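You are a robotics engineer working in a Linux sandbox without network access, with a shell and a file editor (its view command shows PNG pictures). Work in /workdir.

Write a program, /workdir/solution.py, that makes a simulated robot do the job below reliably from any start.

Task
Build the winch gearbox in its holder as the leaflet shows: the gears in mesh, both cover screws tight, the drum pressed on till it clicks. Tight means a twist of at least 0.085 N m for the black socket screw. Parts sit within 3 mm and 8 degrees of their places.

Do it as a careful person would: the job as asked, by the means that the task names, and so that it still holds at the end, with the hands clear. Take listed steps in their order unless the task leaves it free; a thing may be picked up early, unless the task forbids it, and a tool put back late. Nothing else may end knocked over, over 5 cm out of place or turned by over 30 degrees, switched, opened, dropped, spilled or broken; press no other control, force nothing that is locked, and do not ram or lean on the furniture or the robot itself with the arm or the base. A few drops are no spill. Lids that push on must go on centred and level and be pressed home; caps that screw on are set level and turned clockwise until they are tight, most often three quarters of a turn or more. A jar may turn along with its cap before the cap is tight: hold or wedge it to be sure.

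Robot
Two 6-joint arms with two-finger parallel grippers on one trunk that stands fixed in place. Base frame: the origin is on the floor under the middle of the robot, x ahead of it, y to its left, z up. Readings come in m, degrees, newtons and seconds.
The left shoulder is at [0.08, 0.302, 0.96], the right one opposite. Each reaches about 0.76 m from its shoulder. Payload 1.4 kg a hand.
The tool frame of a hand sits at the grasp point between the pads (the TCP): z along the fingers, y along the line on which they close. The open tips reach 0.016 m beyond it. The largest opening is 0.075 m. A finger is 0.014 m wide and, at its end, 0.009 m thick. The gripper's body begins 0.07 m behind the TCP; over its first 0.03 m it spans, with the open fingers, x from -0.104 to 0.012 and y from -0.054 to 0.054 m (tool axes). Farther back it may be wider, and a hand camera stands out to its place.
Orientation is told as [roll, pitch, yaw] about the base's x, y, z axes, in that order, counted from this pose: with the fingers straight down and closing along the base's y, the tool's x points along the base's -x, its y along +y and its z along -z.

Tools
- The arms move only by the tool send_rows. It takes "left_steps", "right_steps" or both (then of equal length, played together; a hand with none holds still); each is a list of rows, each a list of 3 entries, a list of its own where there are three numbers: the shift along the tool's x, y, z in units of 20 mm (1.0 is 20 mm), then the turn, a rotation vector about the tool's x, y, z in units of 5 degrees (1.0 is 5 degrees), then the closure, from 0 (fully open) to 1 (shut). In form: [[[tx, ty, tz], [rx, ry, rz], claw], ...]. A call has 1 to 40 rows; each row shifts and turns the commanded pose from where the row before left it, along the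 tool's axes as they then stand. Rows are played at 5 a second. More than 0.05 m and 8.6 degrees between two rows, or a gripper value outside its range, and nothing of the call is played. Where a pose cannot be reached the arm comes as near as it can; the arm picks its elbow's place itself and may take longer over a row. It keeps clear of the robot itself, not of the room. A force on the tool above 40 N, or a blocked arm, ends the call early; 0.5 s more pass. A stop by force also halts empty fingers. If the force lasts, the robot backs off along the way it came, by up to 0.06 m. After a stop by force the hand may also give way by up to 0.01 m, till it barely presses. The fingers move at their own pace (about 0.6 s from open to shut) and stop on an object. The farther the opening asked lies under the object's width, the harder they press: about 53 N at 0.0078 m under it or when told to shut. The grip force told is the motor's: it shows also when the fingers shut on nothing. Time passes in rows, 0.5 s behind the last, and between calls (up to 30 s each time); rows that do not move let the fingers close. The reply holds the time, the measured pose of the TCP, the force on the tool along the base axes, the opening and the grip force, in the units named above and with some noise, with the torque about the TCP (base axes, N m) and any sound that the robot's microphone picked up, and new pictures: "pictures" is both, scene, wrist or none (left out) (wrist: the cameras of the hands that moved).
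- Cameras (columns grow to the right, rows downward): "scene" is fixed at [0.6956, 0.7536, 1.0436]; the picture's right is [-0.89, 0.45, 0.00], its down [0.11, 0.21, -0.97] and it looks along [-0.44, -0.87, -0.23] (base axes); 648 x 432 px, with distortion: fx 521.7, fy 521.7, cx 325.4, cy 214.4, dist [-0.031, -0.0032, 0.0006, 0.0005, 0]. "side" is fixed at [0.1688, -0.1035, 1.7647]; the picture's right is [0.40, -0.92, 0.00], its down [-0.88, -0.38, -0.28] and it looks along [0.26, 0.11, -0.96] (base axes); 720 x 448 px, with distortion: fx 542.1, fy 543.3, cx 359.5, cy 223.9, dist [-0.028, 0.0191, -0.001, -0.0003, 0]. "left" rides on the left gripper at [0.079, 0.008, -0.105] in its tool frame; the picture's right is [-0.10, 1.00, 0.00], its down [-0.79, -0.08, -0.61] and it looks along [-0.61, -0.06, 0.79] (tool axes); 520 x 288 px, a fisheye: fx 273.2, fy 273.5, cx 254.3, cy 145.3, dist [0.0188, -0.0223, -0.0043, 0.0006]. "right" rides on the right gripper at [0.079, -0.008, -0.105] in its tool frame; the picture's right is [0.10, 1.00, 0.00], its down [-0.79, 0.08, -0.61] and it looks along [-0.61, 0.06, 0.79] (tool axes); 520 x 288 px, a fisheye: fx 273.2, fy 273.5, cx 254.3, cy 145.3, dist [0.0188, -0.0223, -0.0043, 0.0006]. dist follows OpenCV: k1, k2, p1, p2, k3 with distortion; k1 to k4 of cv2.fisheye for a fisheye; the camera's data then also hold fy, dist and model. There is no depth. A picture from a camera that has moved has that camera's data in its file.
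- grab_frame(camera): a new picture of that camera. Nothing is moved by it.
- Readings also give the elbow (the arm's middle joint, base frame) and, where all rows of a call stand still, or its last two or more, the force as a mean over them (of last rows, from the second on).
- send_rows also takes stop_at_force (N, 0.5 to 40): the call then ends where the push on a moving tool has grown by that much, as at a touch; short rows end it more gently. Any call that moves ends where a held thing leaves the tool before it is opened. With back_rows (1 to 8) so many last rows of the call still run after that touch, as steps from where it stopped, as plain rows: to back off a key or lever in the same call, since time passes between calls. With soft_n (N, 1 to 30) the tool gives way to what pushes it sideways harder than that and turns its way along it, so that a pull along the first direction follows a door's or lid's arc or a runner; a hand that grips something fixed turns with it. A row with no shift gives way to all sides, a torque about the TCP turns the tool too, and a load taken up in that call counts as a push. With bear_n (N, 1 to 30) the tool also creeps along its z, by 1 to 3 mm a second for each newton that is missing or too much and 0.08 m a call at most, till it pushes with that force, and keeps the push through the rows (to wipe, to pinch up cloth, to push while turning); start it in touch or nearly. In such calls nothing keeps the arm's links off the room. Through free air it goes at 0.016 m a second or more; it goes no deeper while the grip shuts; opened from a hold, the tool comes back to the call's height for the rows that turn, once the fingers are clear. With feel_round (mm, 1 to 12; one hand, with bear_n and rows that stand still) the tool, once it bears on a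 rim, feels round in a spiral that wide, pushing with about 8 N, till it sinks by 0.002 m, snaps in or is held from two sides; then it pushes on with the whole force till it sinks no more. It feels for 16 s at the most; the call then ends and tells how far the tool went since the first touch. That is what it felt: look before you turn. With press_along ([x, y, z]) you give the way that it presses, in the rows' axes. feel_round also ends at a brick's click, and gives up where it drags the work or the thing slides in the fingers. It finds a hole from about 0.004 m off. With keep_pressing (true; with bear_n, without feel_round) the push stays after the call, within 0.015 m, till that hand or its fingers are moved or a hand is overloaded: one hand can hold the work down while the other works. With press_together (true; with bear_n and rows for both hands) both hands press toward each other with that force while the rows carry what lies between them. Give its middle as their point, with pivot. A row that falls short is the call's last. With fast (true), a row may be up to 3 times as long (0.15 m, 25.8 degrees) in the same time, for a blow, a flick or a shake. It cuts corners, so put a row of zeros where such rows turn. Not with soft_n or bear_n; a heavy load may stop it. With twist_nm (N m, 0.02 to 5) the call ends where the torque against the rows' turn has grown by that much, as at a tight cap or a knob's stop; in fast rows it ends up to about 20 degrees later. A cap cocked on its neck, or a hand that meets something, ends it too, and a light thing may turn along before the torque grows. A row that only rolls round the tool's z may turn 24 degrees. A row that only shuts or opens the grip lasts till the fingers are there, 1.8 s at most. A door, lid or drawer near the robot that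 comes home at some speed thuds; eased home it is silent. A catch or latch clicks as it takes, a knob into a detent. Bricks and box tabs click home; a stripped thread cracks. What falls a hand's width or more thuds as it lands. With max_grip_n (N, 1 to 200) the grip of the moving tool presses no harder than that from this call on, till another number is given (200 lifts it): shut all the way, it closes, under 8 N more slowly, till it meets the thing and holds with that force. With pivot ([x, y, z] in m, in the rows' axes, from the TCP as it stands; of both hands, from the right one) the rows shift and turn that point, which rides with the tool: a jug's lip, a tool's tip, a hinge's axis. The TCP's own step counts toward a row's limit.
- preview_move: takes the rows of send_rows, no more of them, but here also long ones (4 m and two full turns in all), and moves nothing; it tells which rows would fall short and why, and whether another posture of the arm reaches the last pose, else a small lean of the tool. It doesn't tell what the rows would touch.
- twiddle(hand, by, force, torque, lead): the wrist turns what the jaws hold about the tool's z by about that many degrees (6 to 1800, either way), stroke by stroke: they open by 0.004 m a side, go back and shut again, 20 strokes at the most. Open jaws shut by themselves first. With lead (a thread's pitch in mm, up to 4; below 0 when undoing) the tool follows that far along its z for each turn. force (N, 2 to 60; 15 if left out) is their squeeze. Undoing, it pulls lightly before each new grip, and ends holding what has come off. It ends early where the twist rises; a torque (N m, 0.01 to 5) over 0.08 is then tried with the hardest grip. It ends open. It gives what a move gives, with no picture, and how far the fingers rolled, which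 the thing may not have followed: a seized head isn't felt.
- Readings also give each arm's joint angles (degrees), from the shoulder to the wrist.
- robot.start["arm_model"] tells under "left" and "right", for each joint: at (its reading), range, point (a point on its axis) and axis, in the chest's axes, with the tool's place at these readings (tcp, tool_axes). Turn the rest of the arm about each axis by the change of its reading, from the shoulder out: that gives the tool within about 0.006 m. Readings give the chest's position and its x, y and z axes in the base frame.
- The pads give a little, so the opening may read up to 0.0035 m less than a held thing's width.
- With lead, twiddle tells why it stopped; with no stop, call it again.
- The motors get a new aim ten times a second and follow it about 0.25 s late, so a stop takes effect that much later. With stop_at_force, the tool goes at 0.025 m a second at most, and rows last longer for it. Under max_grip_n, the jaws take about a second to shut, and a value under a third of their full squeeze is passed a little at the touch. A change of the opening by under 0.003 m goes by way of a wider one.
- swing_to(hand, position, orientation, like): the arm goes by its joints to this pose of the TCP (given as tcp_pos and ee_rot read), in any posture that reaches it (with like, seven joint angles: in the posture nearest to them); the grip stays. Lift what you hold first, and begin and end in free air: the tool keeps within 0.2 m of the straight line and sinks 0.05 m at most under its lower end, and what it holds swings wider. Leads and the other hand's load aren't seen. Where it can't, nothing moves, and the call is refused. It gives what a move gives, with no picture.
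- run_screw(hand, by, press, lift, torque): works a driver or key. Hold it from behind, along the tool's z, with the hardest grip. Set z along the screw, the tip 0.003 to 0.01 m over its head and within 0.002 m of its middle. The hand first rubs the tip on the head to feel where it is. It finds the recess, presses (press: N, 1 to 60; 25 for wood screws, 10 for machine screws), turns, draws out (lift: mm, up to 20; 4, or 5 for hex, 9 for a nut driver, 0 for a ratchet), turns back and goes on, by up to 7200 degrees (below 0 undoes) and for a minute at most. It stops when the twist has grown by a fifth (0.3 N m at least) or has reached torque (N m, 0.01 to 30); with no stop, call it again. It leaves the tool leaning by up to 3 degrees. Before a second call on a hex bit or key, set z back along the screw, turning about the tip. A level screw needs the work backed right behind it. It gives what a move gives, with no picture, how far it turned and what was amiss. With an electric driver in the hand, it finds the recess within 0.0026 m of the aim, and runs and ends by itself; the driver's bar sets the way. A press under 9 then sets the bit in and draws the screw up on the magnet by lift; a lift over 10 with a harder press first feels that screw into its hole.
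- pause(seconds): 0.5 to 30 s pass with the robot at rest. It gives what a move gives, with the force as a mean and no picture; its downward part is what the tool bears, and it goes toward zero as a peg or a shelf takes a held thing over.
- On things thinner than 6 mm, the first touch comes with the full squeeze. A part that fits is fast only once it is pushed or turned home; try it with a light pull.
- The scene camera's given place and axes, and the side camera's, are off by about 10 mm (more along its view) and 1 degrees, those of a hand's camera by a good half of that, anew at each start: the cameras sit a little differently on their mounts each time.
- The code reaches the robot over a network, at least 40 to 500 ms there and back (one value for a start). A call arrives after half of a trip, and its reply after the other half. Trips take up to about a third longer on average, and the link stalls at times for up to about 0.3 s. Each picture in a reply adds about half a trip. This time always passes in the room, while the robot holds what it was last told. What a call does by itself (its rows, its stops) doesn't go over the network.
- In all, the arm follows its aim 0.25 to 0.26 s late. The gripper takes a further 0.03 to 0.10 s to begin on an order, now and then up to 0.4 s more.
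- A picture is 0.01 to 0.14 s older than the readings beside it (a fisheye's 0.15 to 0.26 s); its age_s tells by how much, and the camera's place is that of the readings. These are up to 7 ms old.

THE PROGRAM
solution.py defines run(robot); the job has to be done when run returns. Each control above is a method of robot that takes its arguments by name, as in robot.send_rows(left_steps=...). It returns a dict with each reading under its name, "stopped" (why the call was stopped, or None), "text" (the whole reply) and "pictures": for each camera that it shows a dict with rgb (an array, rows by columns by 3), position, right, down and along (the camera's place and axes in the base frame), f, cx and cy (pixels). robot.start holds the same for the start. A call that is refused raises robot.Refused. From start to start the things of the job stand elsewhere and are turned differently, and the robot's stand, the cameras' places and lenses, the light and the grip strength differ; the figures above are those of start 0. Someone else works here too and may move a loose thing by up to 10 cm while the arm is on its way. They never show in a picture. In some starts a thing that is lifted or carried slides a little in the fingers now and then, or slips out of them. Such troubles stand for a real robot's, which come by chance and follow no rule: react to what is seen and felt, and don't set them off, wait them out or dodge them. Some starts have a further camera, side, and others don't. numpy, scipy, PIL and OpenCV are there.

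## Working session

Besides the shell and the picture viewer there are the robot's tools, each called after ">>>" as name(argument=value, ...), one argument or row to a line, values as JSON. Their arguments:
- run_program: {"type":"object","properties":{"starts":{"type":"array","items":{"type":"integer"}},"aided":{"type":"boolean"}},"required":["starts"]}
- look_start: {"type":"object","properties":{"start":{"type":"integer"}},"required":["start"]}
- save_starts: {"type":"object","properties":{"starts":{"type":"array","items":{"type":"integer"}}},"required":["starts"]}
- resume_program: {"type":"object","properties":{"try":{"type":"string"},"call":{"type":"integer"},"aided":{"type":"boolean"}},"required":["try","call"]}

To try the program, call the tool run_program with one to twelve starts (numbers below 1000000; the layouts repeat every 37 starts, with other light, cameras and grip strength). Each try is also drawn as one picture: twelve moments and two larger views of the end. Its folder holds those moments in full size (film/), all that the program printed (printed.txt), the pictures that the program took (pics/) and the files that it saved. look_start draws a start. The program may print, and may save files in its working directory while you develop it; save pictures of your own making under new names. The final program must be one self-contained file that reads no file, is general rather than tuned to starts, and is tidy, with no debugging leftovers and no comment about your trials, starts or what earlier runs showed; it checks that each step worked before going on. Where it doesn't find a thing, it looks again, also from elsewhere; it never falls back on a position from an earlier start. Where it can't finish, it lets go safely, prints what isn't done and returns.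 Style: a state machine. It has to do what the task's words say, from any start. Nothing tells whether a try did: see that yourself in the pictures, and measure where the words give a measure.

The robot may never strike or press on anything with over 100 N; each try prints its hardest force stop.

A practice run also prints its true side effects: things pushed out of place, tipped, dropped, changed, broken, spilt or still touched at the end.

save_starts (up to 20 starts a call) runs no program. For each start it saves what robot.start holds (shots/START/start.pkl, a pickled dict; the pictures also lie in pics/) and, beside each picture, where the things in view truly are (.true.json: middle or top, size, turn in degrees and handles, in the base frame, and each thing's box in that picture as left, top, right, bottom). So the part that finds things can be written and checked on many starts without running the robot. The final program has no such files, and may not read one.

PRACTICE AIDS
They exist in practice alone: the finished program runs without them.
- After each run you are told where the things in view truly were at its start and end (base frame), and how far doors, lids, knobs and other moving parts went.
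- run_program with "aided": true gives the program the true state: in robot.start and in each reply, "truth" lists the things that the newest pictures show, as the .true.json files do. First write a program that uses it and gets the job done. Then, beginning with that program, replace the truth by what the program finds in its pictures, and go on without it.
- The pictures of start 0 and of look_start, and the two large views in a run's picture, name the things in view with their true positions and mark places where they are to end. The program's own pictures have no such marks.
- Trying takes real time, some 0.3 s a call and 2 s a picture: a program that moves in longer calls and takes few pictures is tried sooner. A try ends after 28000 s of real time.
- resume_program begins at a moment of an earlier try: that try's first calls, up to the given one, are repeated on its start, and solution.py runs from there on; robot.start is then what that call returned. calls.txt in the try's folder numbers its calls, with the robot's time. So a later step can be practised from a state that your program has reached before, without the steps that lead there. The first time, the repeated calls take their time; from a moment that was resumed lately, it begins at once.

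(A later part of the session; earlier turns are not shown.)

View /workdir/v/b103.png

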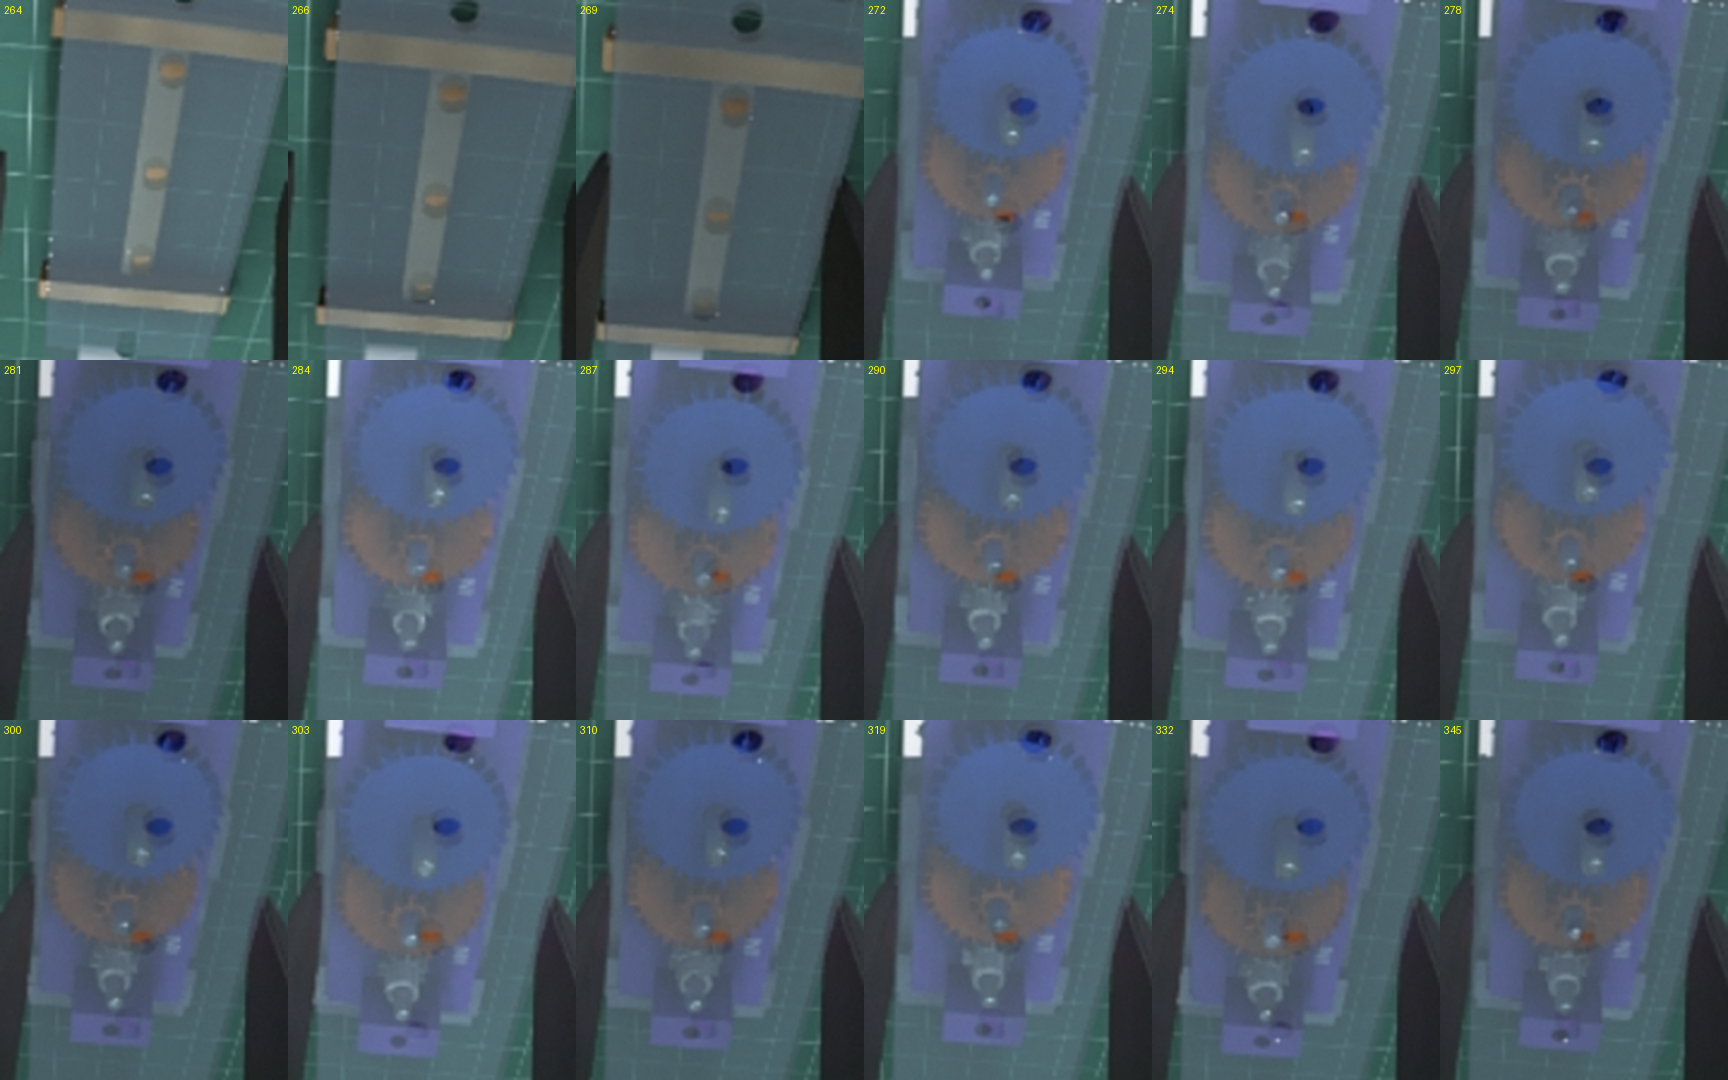

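```bash
cd /workdir && cat src/d_shapes.py
```

```text
# --------------------------------------------------------------------------
# The shapes of the parts, and fitting them to pictures
# --------------------------------------------------------------------------

CORNERS = np.array([[-1, -1], [-1, 1], [1, 1], [1, -1]])


def ring(radius, z, count=24, centre=(0.0, 0.0)):
    """Points and tangents on a level circle."""
    a = np.arange(count) * 2 * np.pi / count
    return (at(centre, z) + radius * np.c_[np.cos(a), np.sin(a), 0 * a], np.c_[-np.sin(a), np.cos(a), 0 * a])


def line(a, b, count=8):
    """Points and tangents on a straight edge, without its ends."""
    a, b = np.array(a, float), np.array(b, float)
    return a + (b - a) * np.linspace(0.1, 0.9, count)[:, None], np.tile(unit(b - a), (count, 1))


def box(half, low, high, centre=(0.0, 0.0)):
    """The corners of an upright box."""
    return np.array([at(centre + corner * half, z) for corner in CORNERS for z in (low, high)])


def joined(edges):
    return np.concatenate([e[0] for e in edges]), np.concatenate([e[1] for e in edges])


class Round:
    """A part that is round about its upright axis, given in millimetres from its foot.

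    steps are its cylinders (radius, bottom, top); teeth reach beyond those named in toothed.
    """

    def __init__(self, steps, bore=0.0, toothed=()):
        self.steps = np.array(steps, float) * MM
        self.bore = bore * MM
        self.outer = self.steps.copy()
        self.outer[list(toothed), 0] += 1.5 * MM
        self.smooth = np.delete(self.steps, list(toothed), 0)
        self.height = self.steps[-1, 2]
        self.radius = self.outer[:, 0].max()

    def outline(self, eye):
        """The edges seen from eye, all in the part's own frame."""
        edges = [ring(self.bore, self.height)] if self.bore else []
        for r, low, high in self.smooth:
            edges += [ring(r, z, 24 if r < 0.012 else 48) for z in (low, high)]
            for side in (-1, 1):
                a = np.arctan2(eye[1], eye[0]) + side * np.arccos(r / max(r, norm(eye[:2])))
                flank = r * np.array([np.cos(a), np.sin(a)])
                edges.append(line(at(flank, low), at(flank, high), 1 + int((high - low) / (1.2 * MM))))
        points, tangents = joined(edges)
        d = eye - points + 1e-9
        seen = np.ones(len(points), bool)
        for r, low, high in self.steps:
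            t0, t1 = np.sort([(z - points[:, 2]) / d[:, 2] for z in (low + 0.05 * MM, high - 0.05 * MM)], 0)
            t0 = np.maximum(t0, 0)
            t = np.clip(-(points * d)[:, :2].sum(1) / (norm(d[:, :2]) ** 2 + 1e-12), t0, t1)
            seen &= (t1 <= t0) | (norm((points + t[:, None] * d)[:, :2]) > r - 0.05 * MM)
        return points[seen], tangents[seen]

    def solids(self):
        """Points on each of its cylinders."""
        return [np.r_[ring(r, low)[0], ring(r, high)[0]] for r, low, high in self.outer]

    def skin(self):
        return np.concatenate(self.solids() + [np.zeros((1, 3))])


# The case, in a frame on the table under its middle; its length runs along y.
CASE_HALF = np.array([27, 66]) * MM
FLOOR, POST_TOP = 16 * MM, 42 * MM
POST_HALF, POST_SPAN = 14 * MM, np.array([51, 65]) * MM
IN, MID, OUT = 38 * MM, 8 * MM, -22 * MM
SHAFT_TOPS = {IN: 50.5 * MM, MID: 50.5 * MM, OUT: 65.5 * MM}
SCREW_HOLES = (58 * MM, -58 * MM)
CASE_SOLIDS = [box(CASE_HALF, 4 * MM, FLOOR)] + [
    box((POST_HALF, np.ptp(POST_SPAN) / 2), FLOOR, POST_TOP, (0, s * POST_SPAN.mean())) for s in (-1, 1)]
HOLDER = [box(np.array(half) * MM, 0, top * MM, np.array(centre) * side * MM) for side in (-1, 1)
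          for half, top, centre in (((3, 72), 12, (29, 0)), ((32, 3), 12, (0, 69)), ((32, 7), 6, (0, 78)))]
HOLDER_HALF = np.array([37, 87]) * MM

# The block with the shafts and the key, and the cover's rest, in frames of the same kind.
BLOCK_HALF, BLOCK_TOP, HOLE_FLOOR = np.array([26, 104]) * MM, 24 * MM, 8 * MM
BLOCK_HOLES, KEY_HOLE = np.array([85, 51, 17, -17, -51]) * MM, -85 * MM
BLOCK = box(BLOCK_HALF, 0, BLOCK_TOP)
KEY_STEM = box((5 * MM, 5 * MM), 0, 80 * MM, (0, KEY_HOLE))
KEY_HANDLE = box((34 * MM, 8 * MM), 78 * MM, 94 * MM, (0, KEY_HOLE))
REST_HALF, REST_TOP = np.array([32, 5]) * MM, 10 * MM
REST_BARS = [box(REST_HALF, 0, REST_TOP, (0, y)) for y in (-43 * MM, 43 * MM)]

# The robot's own trunk, in the base frame.
TRUNK = box((0.073, 0.46), TABLE, 0.868, (0.073, 0))


def trunk_mask(shot):
    front, _, top = TRUNK.max(0)
    rows, columns = shot.hidden.shape
    pixels = np.dstack(np.meshgrid(np.arange(2, columns, 4), np.arange(2, rows, 4)))
    ahead = shot.on_level(pixels, min(top, shot.pose.p[2] - MM))[..., 0]
    return cv2.resize(ahead, (columns, rows)) < front + 0.016


class Cover:
    """The clear plate, in a frame under its middle with the case's axes."""
    height = 6 * MM
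    radius = norm(CASE_HALF)

    def outline(self, eye):
        edges = [ring(3.3 * MM, self.height, 12, (0, y)) for y in (IN, MID, OUT) + SCREW_HOLES]
        for a, b in zip(CORNERS * CASE_HALF, np.roll(CORNERS, 1, 0) * CASE_HALF):
            facing = (eye[:2] - a) @ (a + b) > 0
            edges.append(line(at(a, self.height * (not facing)), at(b, self.height * (not facing)),
                              int(norm(a - b) / (2.5 * MM))))
        return joined(edges)

    def solids(self):
        return [box(CASE_HALF, 0, self.height)]

    def skin(self):
        return np.array([at(CASE_HALF * (x, y), 0) for x in np.linspace(-1, 1, 5) for y in np.linspace(-1, 1, 11)])


SHAPES = {
    'bush': Round([(5.7, 0, 8), (8.4, 8, 13.5)], bore=3.1),
    'short shaft': Round([(3, 0, 43)]),
    'long shaft': Round([(3, 0, 58)]),
    'spacer': Round([(5.5, 0, 9)], bore=3.2),
    'orange gear': Round([(22.5, 0, 9), (7.5, 9, 18)], bore=3.1, toothed=(0, 1)),
    'pinion': Round([(7.5, 0, 9), (5.4, 9, 18)], bore=3.0, toothed=(0,)),
    'blue gear': Round([(22.5, 0, 9)], bore=3.1, toothed=(0,)),
    'cover': Cover(),
    'screw': Round([(2.8, 0, 10), (4.8, 10, 16)]),
    'drum': Round([(15, 0, 2), (8.5, 2, 20), (15, 20, 22)]),
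}
SHAFTS = ('short shaft', 'long shaft')
REVERSIBLE = SHAFTS + ('spacer',)
LOOKALIKES = ('spacer', 'screw')

# The angles from upright at which each part can come to rest on a level face.
LEANS = {kind: (0,) for kind in SHAPES} | {
    'bush': (0, 71, 180), 'short shaft': (0, 90), 'long shaft': (0, 90), 'spacer': (0, 90),
    'pinion': (0, 90, 180), 'screw': (0, 75, 180), 'drum': (0, 90)}
# Beyond this lean, the top-heavy ones may fall over when they are let go.
TIPPING = {'bush': 25, 'screw': 10, 'short shaft': 3, 'long shaft': 3}


def case_outline(eye):
    w = CASE_HALF[0]
    edges = [ring(6 * MM, FLOOR, centre=(0, y)) for y in (IN, MID, OUT)]
    edges += [ring(2.75 * MM, POST_TOP, 16, (0, y)) for y in SCREW_HOLES]
    for s in (-1, 1):
        edges.append(line([s * w, -0.05, FLOOR], [s * w, 0.05, FLOOR], 30))
        for y in POST_SPAN * s:
            edges.append(line([-POST_HALF, y, POST_TOP], [POST_HALF, y, POST_TOP], 12))
        for x in (-POST_HALF, POST_HALF):
            edges.append(line([x, s * POST_SPAN[0], POST_TOP], [x, s * POST_SPAN[1], POST_TOP]))
    return joined(edges)


def block_outline(eye):
    corners = [at(corner * BLOCK_HALF, BLOCK_TOP) for corner in CORNERS]
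    edges = [line(a, b, int(norm(a - b) / (4 * MM))) for a, b in zip(corners, np.roll(corners, 1, 0))]
    return joined(edges + [ring(3.3 * MM, BLOCK_TOP, 12, (0, y)) for y in BLOCK_HOLES])


def above(shape, level):
    """The outline of a shape without what lies under a level of its own frame."""
    def outline(eye):
        points, tangents = shape.outline(eye)
        return points[points[:, 2] >= level], tangents[points[:, 2] >= level]
    return outline


def freedom(turns=(0, 0, 0), shifts=(0, 0, 0), axes=np.eye(3)):
    """Covariance of a pose that may be off by these degrees and millimetres along the axes."""
    B = np.kron(np.eye(2), axes)
    return B @ np.diag(np.square(np.r_[np.radians(turns), np.array(shifts) * MM] + 1e-6)) @ B.T


def align(shot, outline, pose, covariance, search=0):
    """The pose that lays an outline on the picture's edges, and the share of it found there.

    With search, the best of the shifts up to that many sigmas is taken as the start.
    """
    def edges_at(pose):
        points, tangents = outline(pose.inv() @ shot.pose.p)
        points = pose @ points
        uv, normals = shot.across(points, tangents @ pose.R.T)
        seen = shot.shows(uv)
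        points, uv, normals = points[seen], uv[seen], normals[seen]
        slope = np.array([((shot.project(points + d * 1e-5) - uv) * normals).sum(1) for d in np.eye(3)]).T / 1e-5
        return uv, normals, np.c_[cross(points - pose.p, slope), slope]

    prior, stiffness = pose, np.linalg.inv(covariance)
    uv, normals, J = edges_at(pose)
    if len(uv) < 12:
        return pose, 0.0
    if search:
        pose = pose.shifted(best_shift(shot, pose, outline, covariance[3:, 3:] * search ** 2))
    for reach in (3, 2, 1.5, 1.5):
        uv, normals, J = edges_at(pose)
        if len(uv) < 12:
            return pose, 0.0
        offset, contrast = shot.edges(uv, normals, reach)
        weight = 4 * np.clip(contrast / 12, 0, 1) ** 2 / (1 + (offset * 3 / reach) ** 2) ** 2
        H = (J.T * weight) @ J + stiffness
        pose = pose.nudged(np.linalg.solve(H, J.T @ (weight * offset) - stiffness @ pose.minus(prior)))
    return pose, float(np.mean((abs(offset) < 0.7) * np.clip(contrast / 10, 0, 1)))


def best_shift(shot, pose, outline, spread):
    """The shift within the ellipsoid spread at which the outline meets the most contrast."""
    points, tangents = outline(pose.inv() @ shot.pose.p)
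    points = pose @ points
    normals = shot.across(points, tangents @ pose.R.T)[1]
    sizes, axes = np.linalg.eigh(spread)
    pixel = norm(pose.p - shot.pose.p) / shot.focal[0]
    counts = np.minimum(np.ceil(np.sqrt(sizes[1:]) / pixel / 1.2), 14).astype(int)
    grid = np.stack(np.meshgrid(*(np.linspace(-1, 1, 2 * n + 1) for n in counts)), -1).reshape(-1, 2)
    grid = grid[norm(grid) <= 1]
    shifts = (grid * np.sqrt(sizes[1:])) @ axes[:, 1:].T
    uv = shot.project(points + shifts[:, None])
    contrast = norm(sample(shot.rgb, uv + normals) - sample(shot.rgb, uv - normals))
    merit = (np.sqrt(np.minimum(contrast, 60)) * shot.shows(uv)).mean(1)
    return shifts[np.argmax(merit * (1 - 0.1 * norm(grid) ** 2))]
```

```bash
cd /workdir && cat src/f_bench.py
```

```text
# --------------------------------------------------------------------------
# Finding what is on the table
# --------------------------------------------------------------------------

WOOD = ('beech', 'table', 'bronze')
DARK = ('black', 'grey', 'dusk')
PURPLE = ('purple', 'dusk')
STEEL = ('grey', 'white', 'black', 'glass')
COLOURS_OF = {'bush': ('bronze',), 'short shaft': STEEL, 'long shaft': STEEL, 'spacer': DARK,
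              'orange gear': ('orange',), 'pinion': ('white', 'grey'), 'blue gear': ('blue',),
              'cover': ('glass',), 'screw': DARK, 'drum': ('red',)}
BOX_TOP = 75 * MM                   # the height that is assumed of other things on the table
CELL = 2 * MM
CELLS = np.stack(np.meshgrid(*(c + (np.arange(n // 2) + 0.5) * CELL for c, n in zip(Relief.CORNER, Relief.SIZE)),
                             [0.0], indexing='ij'), -1)[:, :, 0]


def cell_of(points):
    return tuple(np.clip(((points[..., :2] - Relief.CORNER) / CELL).astype(int), 0, np.array(CELLS.shape[:2]) - 1).T)


class Thing:
    """A part of the gearbox, and where it is."""

    def __init__(self, kind, pose):
        self.kind, self.pose = kind, pose
        self.examined = False       # whether it has been measured from two sides where it is
        self.turned = 0.0           # the degrees by which a screw has been turned in its hole
        self.evidence = 0.0         # how much more it looks like the spacer than like a screw, from close by

    @property
    def shape(self):
        return SHAPES[self.kind]

    def solids(self):
        return [self.pose @ solid for solid in self.shape.solids()]

    @property
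    def middle(self):
        return self.pose @ at((0, 0), self.shape.height / 2)

    @property
    def underside(self):
        return (self.pose @ self.shape.skin())[:, 2].min()

    @property
    def lean(self):
        return np.degrees(np.arccos(np.clip(self.pose.R[2, 2], -1, 1)))

    @property
    def upright(self):
        return self.lean < 8

    @property
    def in_block(self):
        return self.kind in SHAFTS and self.upright and abs(self.pose.p[2] - TABLE - HOLE_FLOOR) < 0.1 * MM

    def on_level(self, z):
        return Thing(self.kind, self.pose.shifted(UP * (z - self.underside)))

    def rested(self, z=TABLE):
        """Itself as it will lie when it is let go on a level face."""
        leans = LEANS[self.kind][int(self.lean > TIPPING.get(self.kind, 180)):]
        lean = min(leans, key=lambda lean: abs(lean - self.lean))
        x, y, _ = self.pose.R[:, 2]
        return laid(self.kind, self.middle, np.degrees(np.arctan2(-y, -x)) if lean else self.pose.yaw, lean).on_level(z)

    def reverse(self):
        """Takes its other end for its foot."""
        self.pose = self.pose @ Pose([0, 0, self.shape.height], turn([np.pi, 0, 0]))

    def likeness(self, shot):
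        return likeness(shot, self.solids(), COLOURS_OF[self.kind])


def laid(kind, middle, yaw, lean):
    """A thing whose foot is swung from under its middle toward the heading yaw."""
    R = spin(yaw) @ turn([0, -np.radians(lean), 0])
    return Thing(kind, Pose(middle - R[:, 2] * SHAPES[kind].height / 2, R))


def bearings(kind, middle, leans):
    """A thing of this kind in all the ways in which it could lie with these leans."""
    return [laid(kind, middle, yaw, lean) for lean in leans for yaw in range(0, 360, 30 if lean % 180 else 360)]


def likeness(shot, solids, colours):
    """How well a silhouette agrees with the pixels of these colours, from 0 to 1.

    Also gives how many of its pixels are in view, their share, and how far the colours lie off it.
    """
    corners = shot.project(np.concatenate(solids))
    low = np.maximum(corners.min(0) - 8, 0).astype(int)
    high = np.minimum(corners.max(0) + 9, shot.hidden.shape[::-1]).astype(int)
    if (high - low < 12).any():
        return 0.0, 0, 0, np.zeros(2)
    crop = np.s_[low[1]:high[1], low[0]:high[0]]
    whole = shot.paint(solids)[crop]
    inside = whole & ~shot.hidden[crop]
    own = shot.coloured(colours, crop) & grown(whole, 4)
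    if inside.sum() < 0.25 * whole.sum() or not (own & inside).any():
        return 0.0, 0, 0, np.zeros(2)
    found = own | (inside & shot.coloured(STEEL, crop))
    offset = np.mean(np.nonzero(found), 1) - np.mean(np.nonzero(inside), 1)
    score = (found & inside).sum() / (found | inside).sum() * min(1, 1.6 * own[inside].mean())
    return score, inside.sum(), inside.sum() / whole.sum(), offset[::-1]


def agreement(shots, solids, colours):
    """The likeness in the two best of the pictures that show the solids large enough."""
    scores = [score * min(1, pixels / 60) for score, pixels, *_ in (likeness(s, solids, colours) for s in shots)]
    return np.mean(sorted(scores)[-2:])


def centred(shot, thing):
    """The thing, shifted on its level till it lies on its colour in the picture."""
    for _ in range(3):
        middle = thing.middle
        way = shot.on_level(shot.project(middle) + thing.likeness(shot)[3], middle[2]) - middle
        thing = Thing(thing.kind, thing.pose.shifted(way))
    return thing


def shaft_fit(shot, pose, doubt):
    """A shaft's pose in the block, the share of its edges found, and that of a long one's upper end."""
    pose, share = align(shot, above(SHAPES['short shaft'], BLOCK_TOP - HOLE_FLOOR + 2 * MM), pose,
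                        freedom((0.7, 0.7, 0), (doubt, doubt, 0)), 1.5)
    upper = above(SHAPES['long shaft'], SHAPES['short shaft'].height + 3 * MM)
    return pose, share, align(shot, upper, pose, freedom((0.3, 0.3, 0)))[1]


def shaft_top(shot, upright):
    """How far the top of a shaft in its bush leans from the pose upright, and the share of its edges found."""
    lever = upright.p[2] - TABLE - FLOOR
    leans = np.array([[1, 0, 0, 0, -lever, 0], [0, 1, 0, lever, 0, 0]]) * np.radians(1.8)
    pose, share = align(shot, above(Round([(3, -22, 0)]), -21 * MM), upright,
                        leans.T @ leans + freedom((0.3, 0.3, 0), (0.3, 0.3, 0)), 2.2)
    return at(pose.p - upright.p, 0), share


def match(shots, thing):
    """How well a thing agrees with all of these pictures."""
    scores = [score * np.sqrt(share) for score, _, share, _ in (thing.likeness(shot) for shot in shots)]
    return sum(scores) / (len(shots) + 0.3) - max(0, TABLE - thing.underside) / 0.02


def climb(shots, thing, free):
    """The pose near the thing's that agrees best with the pictures; if free, also in height and lean."""
    def moved(terms):
        return laid(thing.kind, terms[:3], *terms[3:])

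    terms = np.r_[thing.middle, thing.pose.yaw, thing.lean]
    steps = np.diag([MM, MM, MM * free, 5 * (free or thing.lean % 179 > 1), 5 * free])
    score = match(shots, thing)
    for scale in (3, 3, 1.5, 1.5, 0.7, 0.7, 0.3):
        for step in [way * step * scale for step in steps[steps.any(1)] for way in (1, -1)]:
            while (better := match(shots, moved(terms + step))) > score:
                score, terms = better, terms + step
    yaw, lean = terms[3], wrap(terms[4])
    return laid(thing.kind, terms[:3], yaw + 180 * (lean < 0), abs(lean))


def edge_share(shots, thing):
    """The share of its edges that the nearest pictures show."""
    return np.mean([align(shot, thing.shape.outline, centred(shot, thing).pose, freedom(shifts=(1, 1, 0)))[1]
                    for shot in nearest_views(shots, thing.middle[None])] or [0])


def fit_of(shots, thing):
    """How well a thing agrees with close pictures by its colour and its edges. Standing is a little likelier."""
    return match(shots, thing) + edge_share(shots, thing) - 0.04 * (not thing.upright)


def restings(shots, kind, point, z):
    """For each lean at which a thing of this kind can rest at height z, its best pose near a point."""
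    for lean in LEANS[kind]:
        starts = [centred(shots[0], thing.on_level(z)) for thing in bearings(kind, point, [lean])]
        yield climb(shots, max(starts, key=lambda thing: match(shots, thing)), False)


def top_view(shots, colours, z, farthest=0.5):
    """For each of CELLS, the share of the views that show these colours at that height; -1 if none."""
    votes, total = np.zeros((2,) + CELLS.shape[:2], np.float32)
    for shot in shots:
        way = CELLS + (UP * z - shot.pose.p)
        near = (norm(way) < farthest) & (way @ shot.pose.R[:, 2] > 0.5 * norm(way))
        uv = shot.project(way[near] + shot.pose.p)
        seen = shot.shows(uv)
        near[near] = seen
        u, v = np.rint(uv[seen]).astype(int).T
        weight = norm(way[near]) ** -3
        votes[near] += weight * shot.coloured(colours)[v, u]
        total[near] += weight
    return np.where(total > 0, votes / (total + 1e-9), -1)


def find_slab(view, half):
    """The level frame of the rectangle that stands out best in a top view, and how well."""
    reach = int((norm(half) + 0.012) / CELL)
    spots = np.dstack(np.meshgrid(*[np.arange(-reach, reach + 1) * CELL] * 2, indexing='ij'))
    best = Pose([0, 0, TABLE]), 0.0
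    for yaw in range(-90, 90, 3):
        beyond = (abs(spots @ spin(yaw)[:2, :2]) - half).max(2)
        inside, around = beyond < 0, (beyond > 0) & (beyond < 0.01)
        merit = cv2.filter2D(np.maximum(view, 0), -1, np.float32(inside / inside.sum() - around / around.sum()))
        if merit.max() > best[1]:
            best = Pose(at(CELLS[np.unravel_index(merit.argmax(), merit.shape)], TABLE), spin(yaw)), merit.max()
    return best


def nearest_views(shots, points):
    """The two pictures that show the points best."""
    rated = [(shot.shows(shot.project(points)).mean(), norm(shot.pose.p - points.mean(0)), shot) for shot in shots]
    return [shot for share, _, shot in sorted(rated, key=lambda r: r[1] / (r[0] ** 2 + 1e-6))[:2] if share > 0.5]


def fit_slab(shots, outline, pose, turns=(0, 180)):
    """The best fit of an outline near a rough pose, which may be the wrong way round."""
    fits = []
    for yaw in turns:
        fit, shares = Pose(pose.p, spin(yaw) @ pose.R), [0.0]
        for k, shot in enumerate(nearest_views(shots, pose @ outline(UP)[0])):
            fit, share = align(shot, outline, fit, freedom((0, 0, 2), (3, 3, 0)), 0 if k else 2.5)
            shares.append(share)
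        fits.append((fit, np.mean(shares[1:] or shares)))
    return max(fits, key=lambda fit: fit[1])


def find_case(shots):
    pose, merit = find_slab(top_view(shots, PURPLE, TABLE + FLOOR, 0.35), CASE_HALF)
    if merit < 0.3:
        return None
    pose, share = fit_slab(shots, case_outline, pose)
    filled = max(likeness(shot, [pose @ solid for solid in CASE_SOLIDS], PURPLE)[0] for shot in shots)
    return pose if share > 0.5 and filled > 0.8 else None


def covers(pose, half, point):
    return (abs((pose.inv() @ point)[:2]) < half).all()


class Bench:
    """The table as far as it is known: the case, the parts, and all that is in the way."""

    def __init__(self):
        self.case = self.block = self.rest = None
        self.loose, self.fitted = [], []
        self.leans = {}             # by their places: how far the tops of the fitted shafts stand aside
        self.ground = np.zeros(CELLS.shape[:2], np.uint8)
        self.mat = self.bare = self.table = np.zeros(CELLS.shape[:2], bool)

    def fixtures(self):
        groups = (self.case, CASE_SOLIDS + HOLDER), (self.block, [BLOCK, KEY_STEM, KEY_HANDLE]), (self.rest, REST_BARS)
        return [TRUNK] + [pose @ solid for pose, solids in groups if pose for solid in solids]

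    def relief(self, without=()):
        things = [thing for thing in self.loose + self.fitted if thing not in without]
        return Relief(self.ground, self.fixtures() + [solid for thing in things for solid in thing.solids()])

    def of_kind(self, kind):
        return [thing for thing in self.loose if thing.kind == kind]

    def seat_of(self, step):
        return self.case @ Pose([0, step.place, step.seat])

    def at_place(self, place):
        """The fitted parts on the axis at this place of the case."""
        axis = self.case @ at((0, place), 0)
        return [thing for thing in self.fitted if norm((thing.pose.p - axis)[:2]) < 4 * MM]

    def with_moved(self, thing, there):
        """The bench as it would be with a loose thing at another place."""
        bench = copy.copy(self)
        bench.loose = [there if other is thing else other for other in self.loose]
        return bench

    def tell_apart(self, shots, thing):
        """Weighs a black part in close pictures, and calls that one the spacer which looks most like it."""
        spacer, screw = (max(fit_of(shots, guess) for guess in restings(shots, kind, thing.middle, thing.underside))
                         for kind in LOOKALIKES)
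        thing.evidence = spacer - screw if max(spacer, screw) > 0.85 else 0.0
        black = self.of_kind('spacer') + self.of_kind('screw')
        likeliest = max(black, key=lambda other: other.evidence)
        for other in black:
            kind = 'spacer' if other is likeliest and other.evidence > -0.1 else 'screw'
            if kind != other.kind:
                other.kind, other.pose, other.examined = kind, Pose(at(other.middle, other.underside)), False

    def find_again(self, shots, lost, seat=None):
        """Looks for one thing in new pictures, also at a pose into which it may have dropped; whether it was found."""
        self.loose = [thing for thing in self.loose if thing is not lost]
        if lost.kind == 'cover':
            found = self.sight_cover(shots, seat)
        else:
            by_a_hole = lost.kind in SHAFTS and any(
                norm((self.block @ at((0, y), 0) - lost.pose.p)[:2]) < 5 * MM for y in BLOCK_HOLES if self.block)
            found = by_a_hole and self.sightings(shots, [lost.kind]) or self.sight_fallen(shots, lost.kind, lost, seat)
        if found:
            lost.pose = found[0].pose
        self.loose.append(lost)
        return bool(found)

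    def read(self, shots, wanted):
        """Takes in a round of pictures. wanted are the kinds of the parts that are not fitted yet."""
        self.read_ground(shots)
        self.read_block(shots)
        self.loose = self.sight_cover(shots) if 'cover' in wanted else []
        self.loose += self.sightings(shots, wanted)
        for kind in wanted:
            if kind != 'cover' and len(self.of_kind(kind)) < wanted.count(kind):
                self.loose += self.sight_fallen(shots, kind)

    def read_block(self, shots):
        """The block is found by the red key that stands at one of its ends."""
        red = top_view(shots, ('red',), TABLE + KEY_HANDLE[:, 2].mean())
        key = find_slab(red, KEY_HANDLE.max(0)[:2] - (0, KEY_HOLE))[0]
        guesses = [key @ Pose([0, 0, 0], spin(yaw + half)) @ Pose([0, -KEY_HOLE, 0])
                   for yaw in (-6, -3, 0, 3, 6) for half in (0, 180)]
        fits = [fit_slab(shots, block_outline, guess, (0,)) for guess in guesses + [self.block] if guess]
        pose, share = max(fits, key=lambda fit: fit[1] + agreement(shots, [fit[0] @ BLOCK], WOOD))
        if share > 0.25:
            self.block = pose

    def shafts_in_block(self, shots):
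        """A rating for each length of shaft in each hole of the block that holds one."""
        for y in BLOCK_HOLES:
            pose = Pose(self.block @ at((0, y), HOLE_FLOOR))
            fits = [shaft_fit(shot, pose, 1) for shot in nearest_views(shots, pose.p[None] + UP * 0.04)]
            if fits and np.mean([fit[1] for fit in fits]) > 0.42:
                yield 1.5, Thing('short shaft', pose)
                yield 1.5 + np.mean([fit[2] for fit in fits]), Thing('long shaft', pose)

    def sight_cover(self, shots, seat=None):
        """The cover: on its rest, flat on the table, or near a seat."""
        found = [fit_slab(shots, SHAPES['cover'].outline, seat, (0,))] if seat else []
        found = [fit for fit in found if fit[1] > 0.45]
        for z in (REST_TOP, 0) if self.rest else (REST_TOP,):
            pose, merit = find_slab(top_view(shots, ('glass',), TABLE + z + 4 * MM), CASE_HALF)
            if merit > 0.3:
                found.append(fit_slab(shots, SHAPES['cover'].outline, pose.shifted(UP * z)))
        if not found:
            return []
        pose = max(found, key=lambda fit: fit[1])[0]
        if abs(pose.p[2] - TABLE - REST_TOP) < MM:
            self.rest = pose.shifted(-UP * REST_TOP)
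        return [Thing('cover', pose)]

    def read_ground(self, shots):
        """Maps the mat, the bare table, and the height of the large things that stand on it.

        Dark things count as boxes, with any paper that juts out from their top; white ones, like the
        leaflet, rise away from the robot.
        """
        teal, wood, dark, white = (top_view(shots, colours, MAT) for colours in
                                   (('mat',), ('table', 'beech'), DARK, ('white',)))
        _, patches, stats, _ = cv2.connectedComponentsWithStats(np.uint8(grown(grown(teal > 0.5, -2), 4)))
        if len(stats) < 2:
            raise Trouble('the cutting mat is not in view')
        self.mat = grown(patches == 1 + stats[1:, cv2.CC_STAT_AREA].argmax(), -2)
        self.bare = self.mat | (wood > 0.3)
        near, right = np.percentile(CELLS[self.bare][:, :2], 0.3, axis=0)
        other = (teal >= 0) & (teal + wood < 0.12) & (CELLS[..., 0] > near + 0.015) & (CELLS[..., 1] > right + 0.015)
        boxes = grown(grown(other & (dark > 0.5), -9), 9)
        _, patches = cv2.connectedComponents(np.uint8(grown(grown(other & ~boxes, -7), 7)))
        slopes = (np.bincount(patches.ravel(), white.ravel() > 0.6) * CELL ** 2 > 0.003)[patches] & (patches > 0)
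        slopes = grown(grown(slopes, 25), -25) & ~self.mat
        depth = np.zeros(slopes.shape)
        for k in range(1, len(depth)):
            depth[k] = np.where(slopes[k] | ((teal[k] < 0) & (depth[k - 1] > 0)), depth[k - 1] + CELL, 0)
        paper = grown(boxes, 15) & (top_view(shots, ('white',), TABLE + BOX_TOP) > 0.5)
        heights = np.maximum((depth > 0) * (1.45 * depth + 8 * MM), grown(boxes | paper, 4) * (BOX_TOP + 5 * MM))
        self.ground = np.minimum(heights / MM, 255).astype(np.uint8)
        self.bare &= ~slopes
        self.table = grown(grown(self.bare, 25), -25) & (self.ground == 0)

    def may_stand_at(self, point):
        """Whether a part is to be expected with its foot at this point, on the table or on the cover."""
        if point[2] > TABLE:
            return any(covers(cover.pose, CASE_HALF + 4 * MM, point) for cover in self.of_kind('cover'))
        taken = [(cover.pose, CASE_HALF) for cover in self.of_kind('cover')]
        taken += [(self.case, HOLDER_HALF), (self.block, BLOCK_HALF)]
        return not any(pose and covers(pose, half, point) for pose, half in taken + self.shadows())

    def shadows(self):
        """The rectangles around the bars of the cover's rest, in which a shadow can pass for a black part."""
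        return [(self.rest @ Pose(bar.mean(0)), REST_HALF + 8 * MM) for bar in REST_BARS if self.rest]

    def on_table(self, thing):
        """Whether the thing has bare table around it, or stands on the cover."""
        around = ring(thing.shape.radius + 9 * MM, 0, 24, thing.middle)[0]
        return thing.pose.p[2] > TABLE + 5 * MM or self.bare[cell_of(around)].mean() > 0.45

    def blobs(self, shots, kind):
        """Places for a thing of this kind under the blobs of its colour, each with its nearest picture."""
        shape, found = SHAPES[kind], []
        floors = {TABLE} | {cover.pose.p[2] + cover.shape.height for cover in self.of_kind('cover')}
        for shot in shots:
            mask = grown(grown(shot.coloured(COLOURS_OF[kind]), 1), -1)
            _, _, stats, centres = cv2.connectedComponentsWithStats(np.uint8(mask))
            for z in floors:
                feet = shot.on_level(centres[1:], z + shape.height / 2) - UP * shape.height / 2
                away = norm(feet - shot.pose.p)
                size = stats[1:, cv2.CC_STAT_AREA] * (away / shot.focal[0]) ** 2
                size /= shape.radius * (1.8 * shape.radius + shape.height)
                for k in np.nonzero((away < 0.42) & (size > 0.25) & (size < 2.5))[0]:
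                    thing = Thing(kind, Pose(at(feet[k], z)))
                    if self.may_stand_at(thing.pose.p) and self.on_table(thing):
                        found.append((away[k] / min(size[k], 0.7), thing, shot))
        kept = []
        for _, thing, shot in sorted(found, key=lambda blob: blob[0]):
            if sum(norm(thing.pose.p - other.pose.p) < 6 * MM for other, _ in kept) < 2:
                kept.append((thing, shot))
        return kept

    def sightings(self, shots, wanted):
        """The likeliest places of the wanted parts as they are laid out, apart from the known things."""
        rated = list(self.shafts_in_block(shots)) if self.block else []
        for kind in sorted(set(wanted) - {'cover', *SHAFTS}):
            for thing, shot in self.blobs(shots, kind):
                for bearing in bearings(kind, thing.middle, LEANS[kind][:2 if kind == 'screw' else 1]):
                    guess = centred(shot, bearing.on_level(thing.pose.p[2]))
                    if guess.likeness(shot)[0] < 0.35:
                        continue
                    if agreement(shots, guess.solids(), COLOURS_OF[kind]) > 0.3:
                        views = [view for view in shots if view.shows(view.project(guess.middle))]
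                        rated.append((0.8 * edge_share(shots, guess) + 0.6 * match(views, guess)
                                      - 0.05 * (not guess.upright), guess))
        ranked = sorted((pair for pair in rated if pair[0] > 0.35), key=lambda pair: -pair[0])
        orders = [ranked] + [[pair] + ranked for pair in ranked if pair[1].kind == 'spacer']
        return max((self.first_come(order, wanted) for order in orders), key=lambda choice: choice[0])[1]

    def first_come(self, rated, wanted):
        """The sum of the scores, and the things, if each of these is taken for which there is room and need."""
        total, found, wanted = 0.0, [], list(wanted)
        for score, thing in rated:
            apart = all(norm((thing.middle - other.middle)[:2]) > thing.shape.radius + other.shape.radius
                        for other in found + self.loose if other.kind != 'cover')
            if apart and thing.kind in wanted:
                wanted.remove(thing.kind)
                found.append(thing)
                total += score
        return total, found

    def without_known(self, shot):
        """The picture with the colours of what is known to be there hidden, and with the glints on coloured parts."""
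        glints = shot.coloured(STEEL) & ~grown(grown(shot.coloured(STEEL), -3), 4)
        groups = [(thing.solids(), ('grey', 'white', 'glass') if thing.kind == 'cover' else
                   COLOURS_OF[thing.kind] + STEEL * (COLOURS_OF[thing.kind][0] in STEEL + DARK))
                  for thing in self.loose + self.fitted]
        for pose, solids, colours in ((self.case, HOLDER, STEEL), (self.rest, REST_BARS, WOOD),
                                      (self.block, [BLOCK], WOOD),
                                      (self.block, [KEY_STEM, KEY_HANDLE], STEEL + ('red',))):
            if pose:
                groups.append(([pose @ ((s[:, None] + s) / 2).reshape(-1, 3) for s in solids], colours))
        plain = copy.copy(shot)
        plain.labels = shot.labels
        for solids, colours in groups:
            plain.hidden = plain.hidden | grown(shot.paint(solids), 2) & (shot.coloured(colours) | glints)
        return plain

    def spots_of(self, shots, kind):
        """Points over the table at which the pictures agree on a blob of this kind's colour."""
        shape, spots = SHAPES[kind], []
        masks = [grown(grown(shot.coloured(COLOURS_OF[kind]), -1), 1) for shot in shots]
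        blurred = [cv2.GaussianBlur(np.float32(mask), (0, 0), 2.5) for mask in masks]
        for shot, mask in zip(shots, masks):
            _, _, stats, centres = cv2.connectedComponentsWithStats(np.uint8(mask))
            for area, centre in zip(stats[1:, cv2.CC_STAT_AREA], centres[1:]):
                points = shot.on_level(centre, TABLE + np.arange(3, 78, 2) * MM)
                away = norm(points[0] - shot.pose.p)
                size = area * (away / shot.focal[0]) ** 2 / (shape.radius * (1.8 * shape.radius + shape.height))
                if away < 0.42 and 0.2 < size < 3 and self.table[cell_of(points[0])]:
                    support = sum(sample(image, view.project(points)[None])[0] * view.shows(view.project(points))
                                  for view, image in zip(shots, blurred)) - 3 * (points[:, 2] - TABLE)
                    spots.append((support.max() * min(size, 0.7), points[support.argmax()]))
        kept = []
        for _, spot in sorted(spots, key=lambda spot: -spot[0]):
            if all(norm(spot - other) > 6 * MM for other in kept):
                kept.append(spot)
        return kept[:8]

    def buried(self, thing):
        """Whether the thing would be on the table in the midst of the case, the block or a shadow."""
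        slabs = [(self.case, CASE_HALF), (self.block, BLOCK_HALF)] + self.shadows() * (thing.kind in LOOKALIKES)
        return thing.underside < TABLE + 5 * MM and any(
            pose and covers(pose, half, thing.middle) for pose, half in slabs)

    def sight_fallen(self, shots, kind, last=None, seat=None):
        """A part that may lie anywhere and in any way, in a list; that is empty if none is in view.

        It is likeliest near where it was last, and it may have dropped into a seat.
        """
        def views_of(point):
            return sorted((shot for shot in shots if shot.shows(shot.project(point))
                           and relief.seen(shot.pose.p, point[None] + UP * 3 * MM)[0]),
                          key=lambda shot: norm(shot.pose.p - point))[:3]

        relief, rated = self.relief(), []
        shots = [self.without_known(shot) for shot in shots]
        if seat:
            thing = Thing(kind, seat)
            views = views_of(seat @ at((0, 0), thing.shape.height))
            rated.append((fit_of(views, thing) + 0.05, thing))
        if last and (views := views_of(last.middle)):
            thing = climb(views, Thing(kind, last.pose), False)
            rated.append((fit_of(views, thing) + 0.04, thing))
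        for spot in self.spots_of(shots, kind):
            views = views_of(spot)
            for z in {TABLE, relief.under(spot, 1)} if views else ():
                rated += [(fit_of(views, thing), thing) for thing in restings(views, kind, spot, z)]
            if len(views) > 1:
                starts = bearings(kind, spot, LEANS[kind])
                thing = climb(views, max(starts, key=lambda thing: match(views, thing)), True)
                skin = thing.pose @ thing.shape.skin()
                propped = relief.under(skin, 2).max() > max(thing.underside, TABLE) + 3 * MM
                if propped and not self.ground[cell_of(skin)].any():
                    rated.append((match(views, thing) + max(edge_share(views, thing), 0.32) - 0.12, thing))
        rated = [(score - (norm((thing.middle - last.middle)[:2]) if last else 0), thing) for score, thing in rated
                 if score > 0.65 and self.table[cell_of(thing.middle)] and not self.buried(thing)]
        return [thing for _, thing in sorted(rated, key=lambda pair: -pair[0])[:1]]
```

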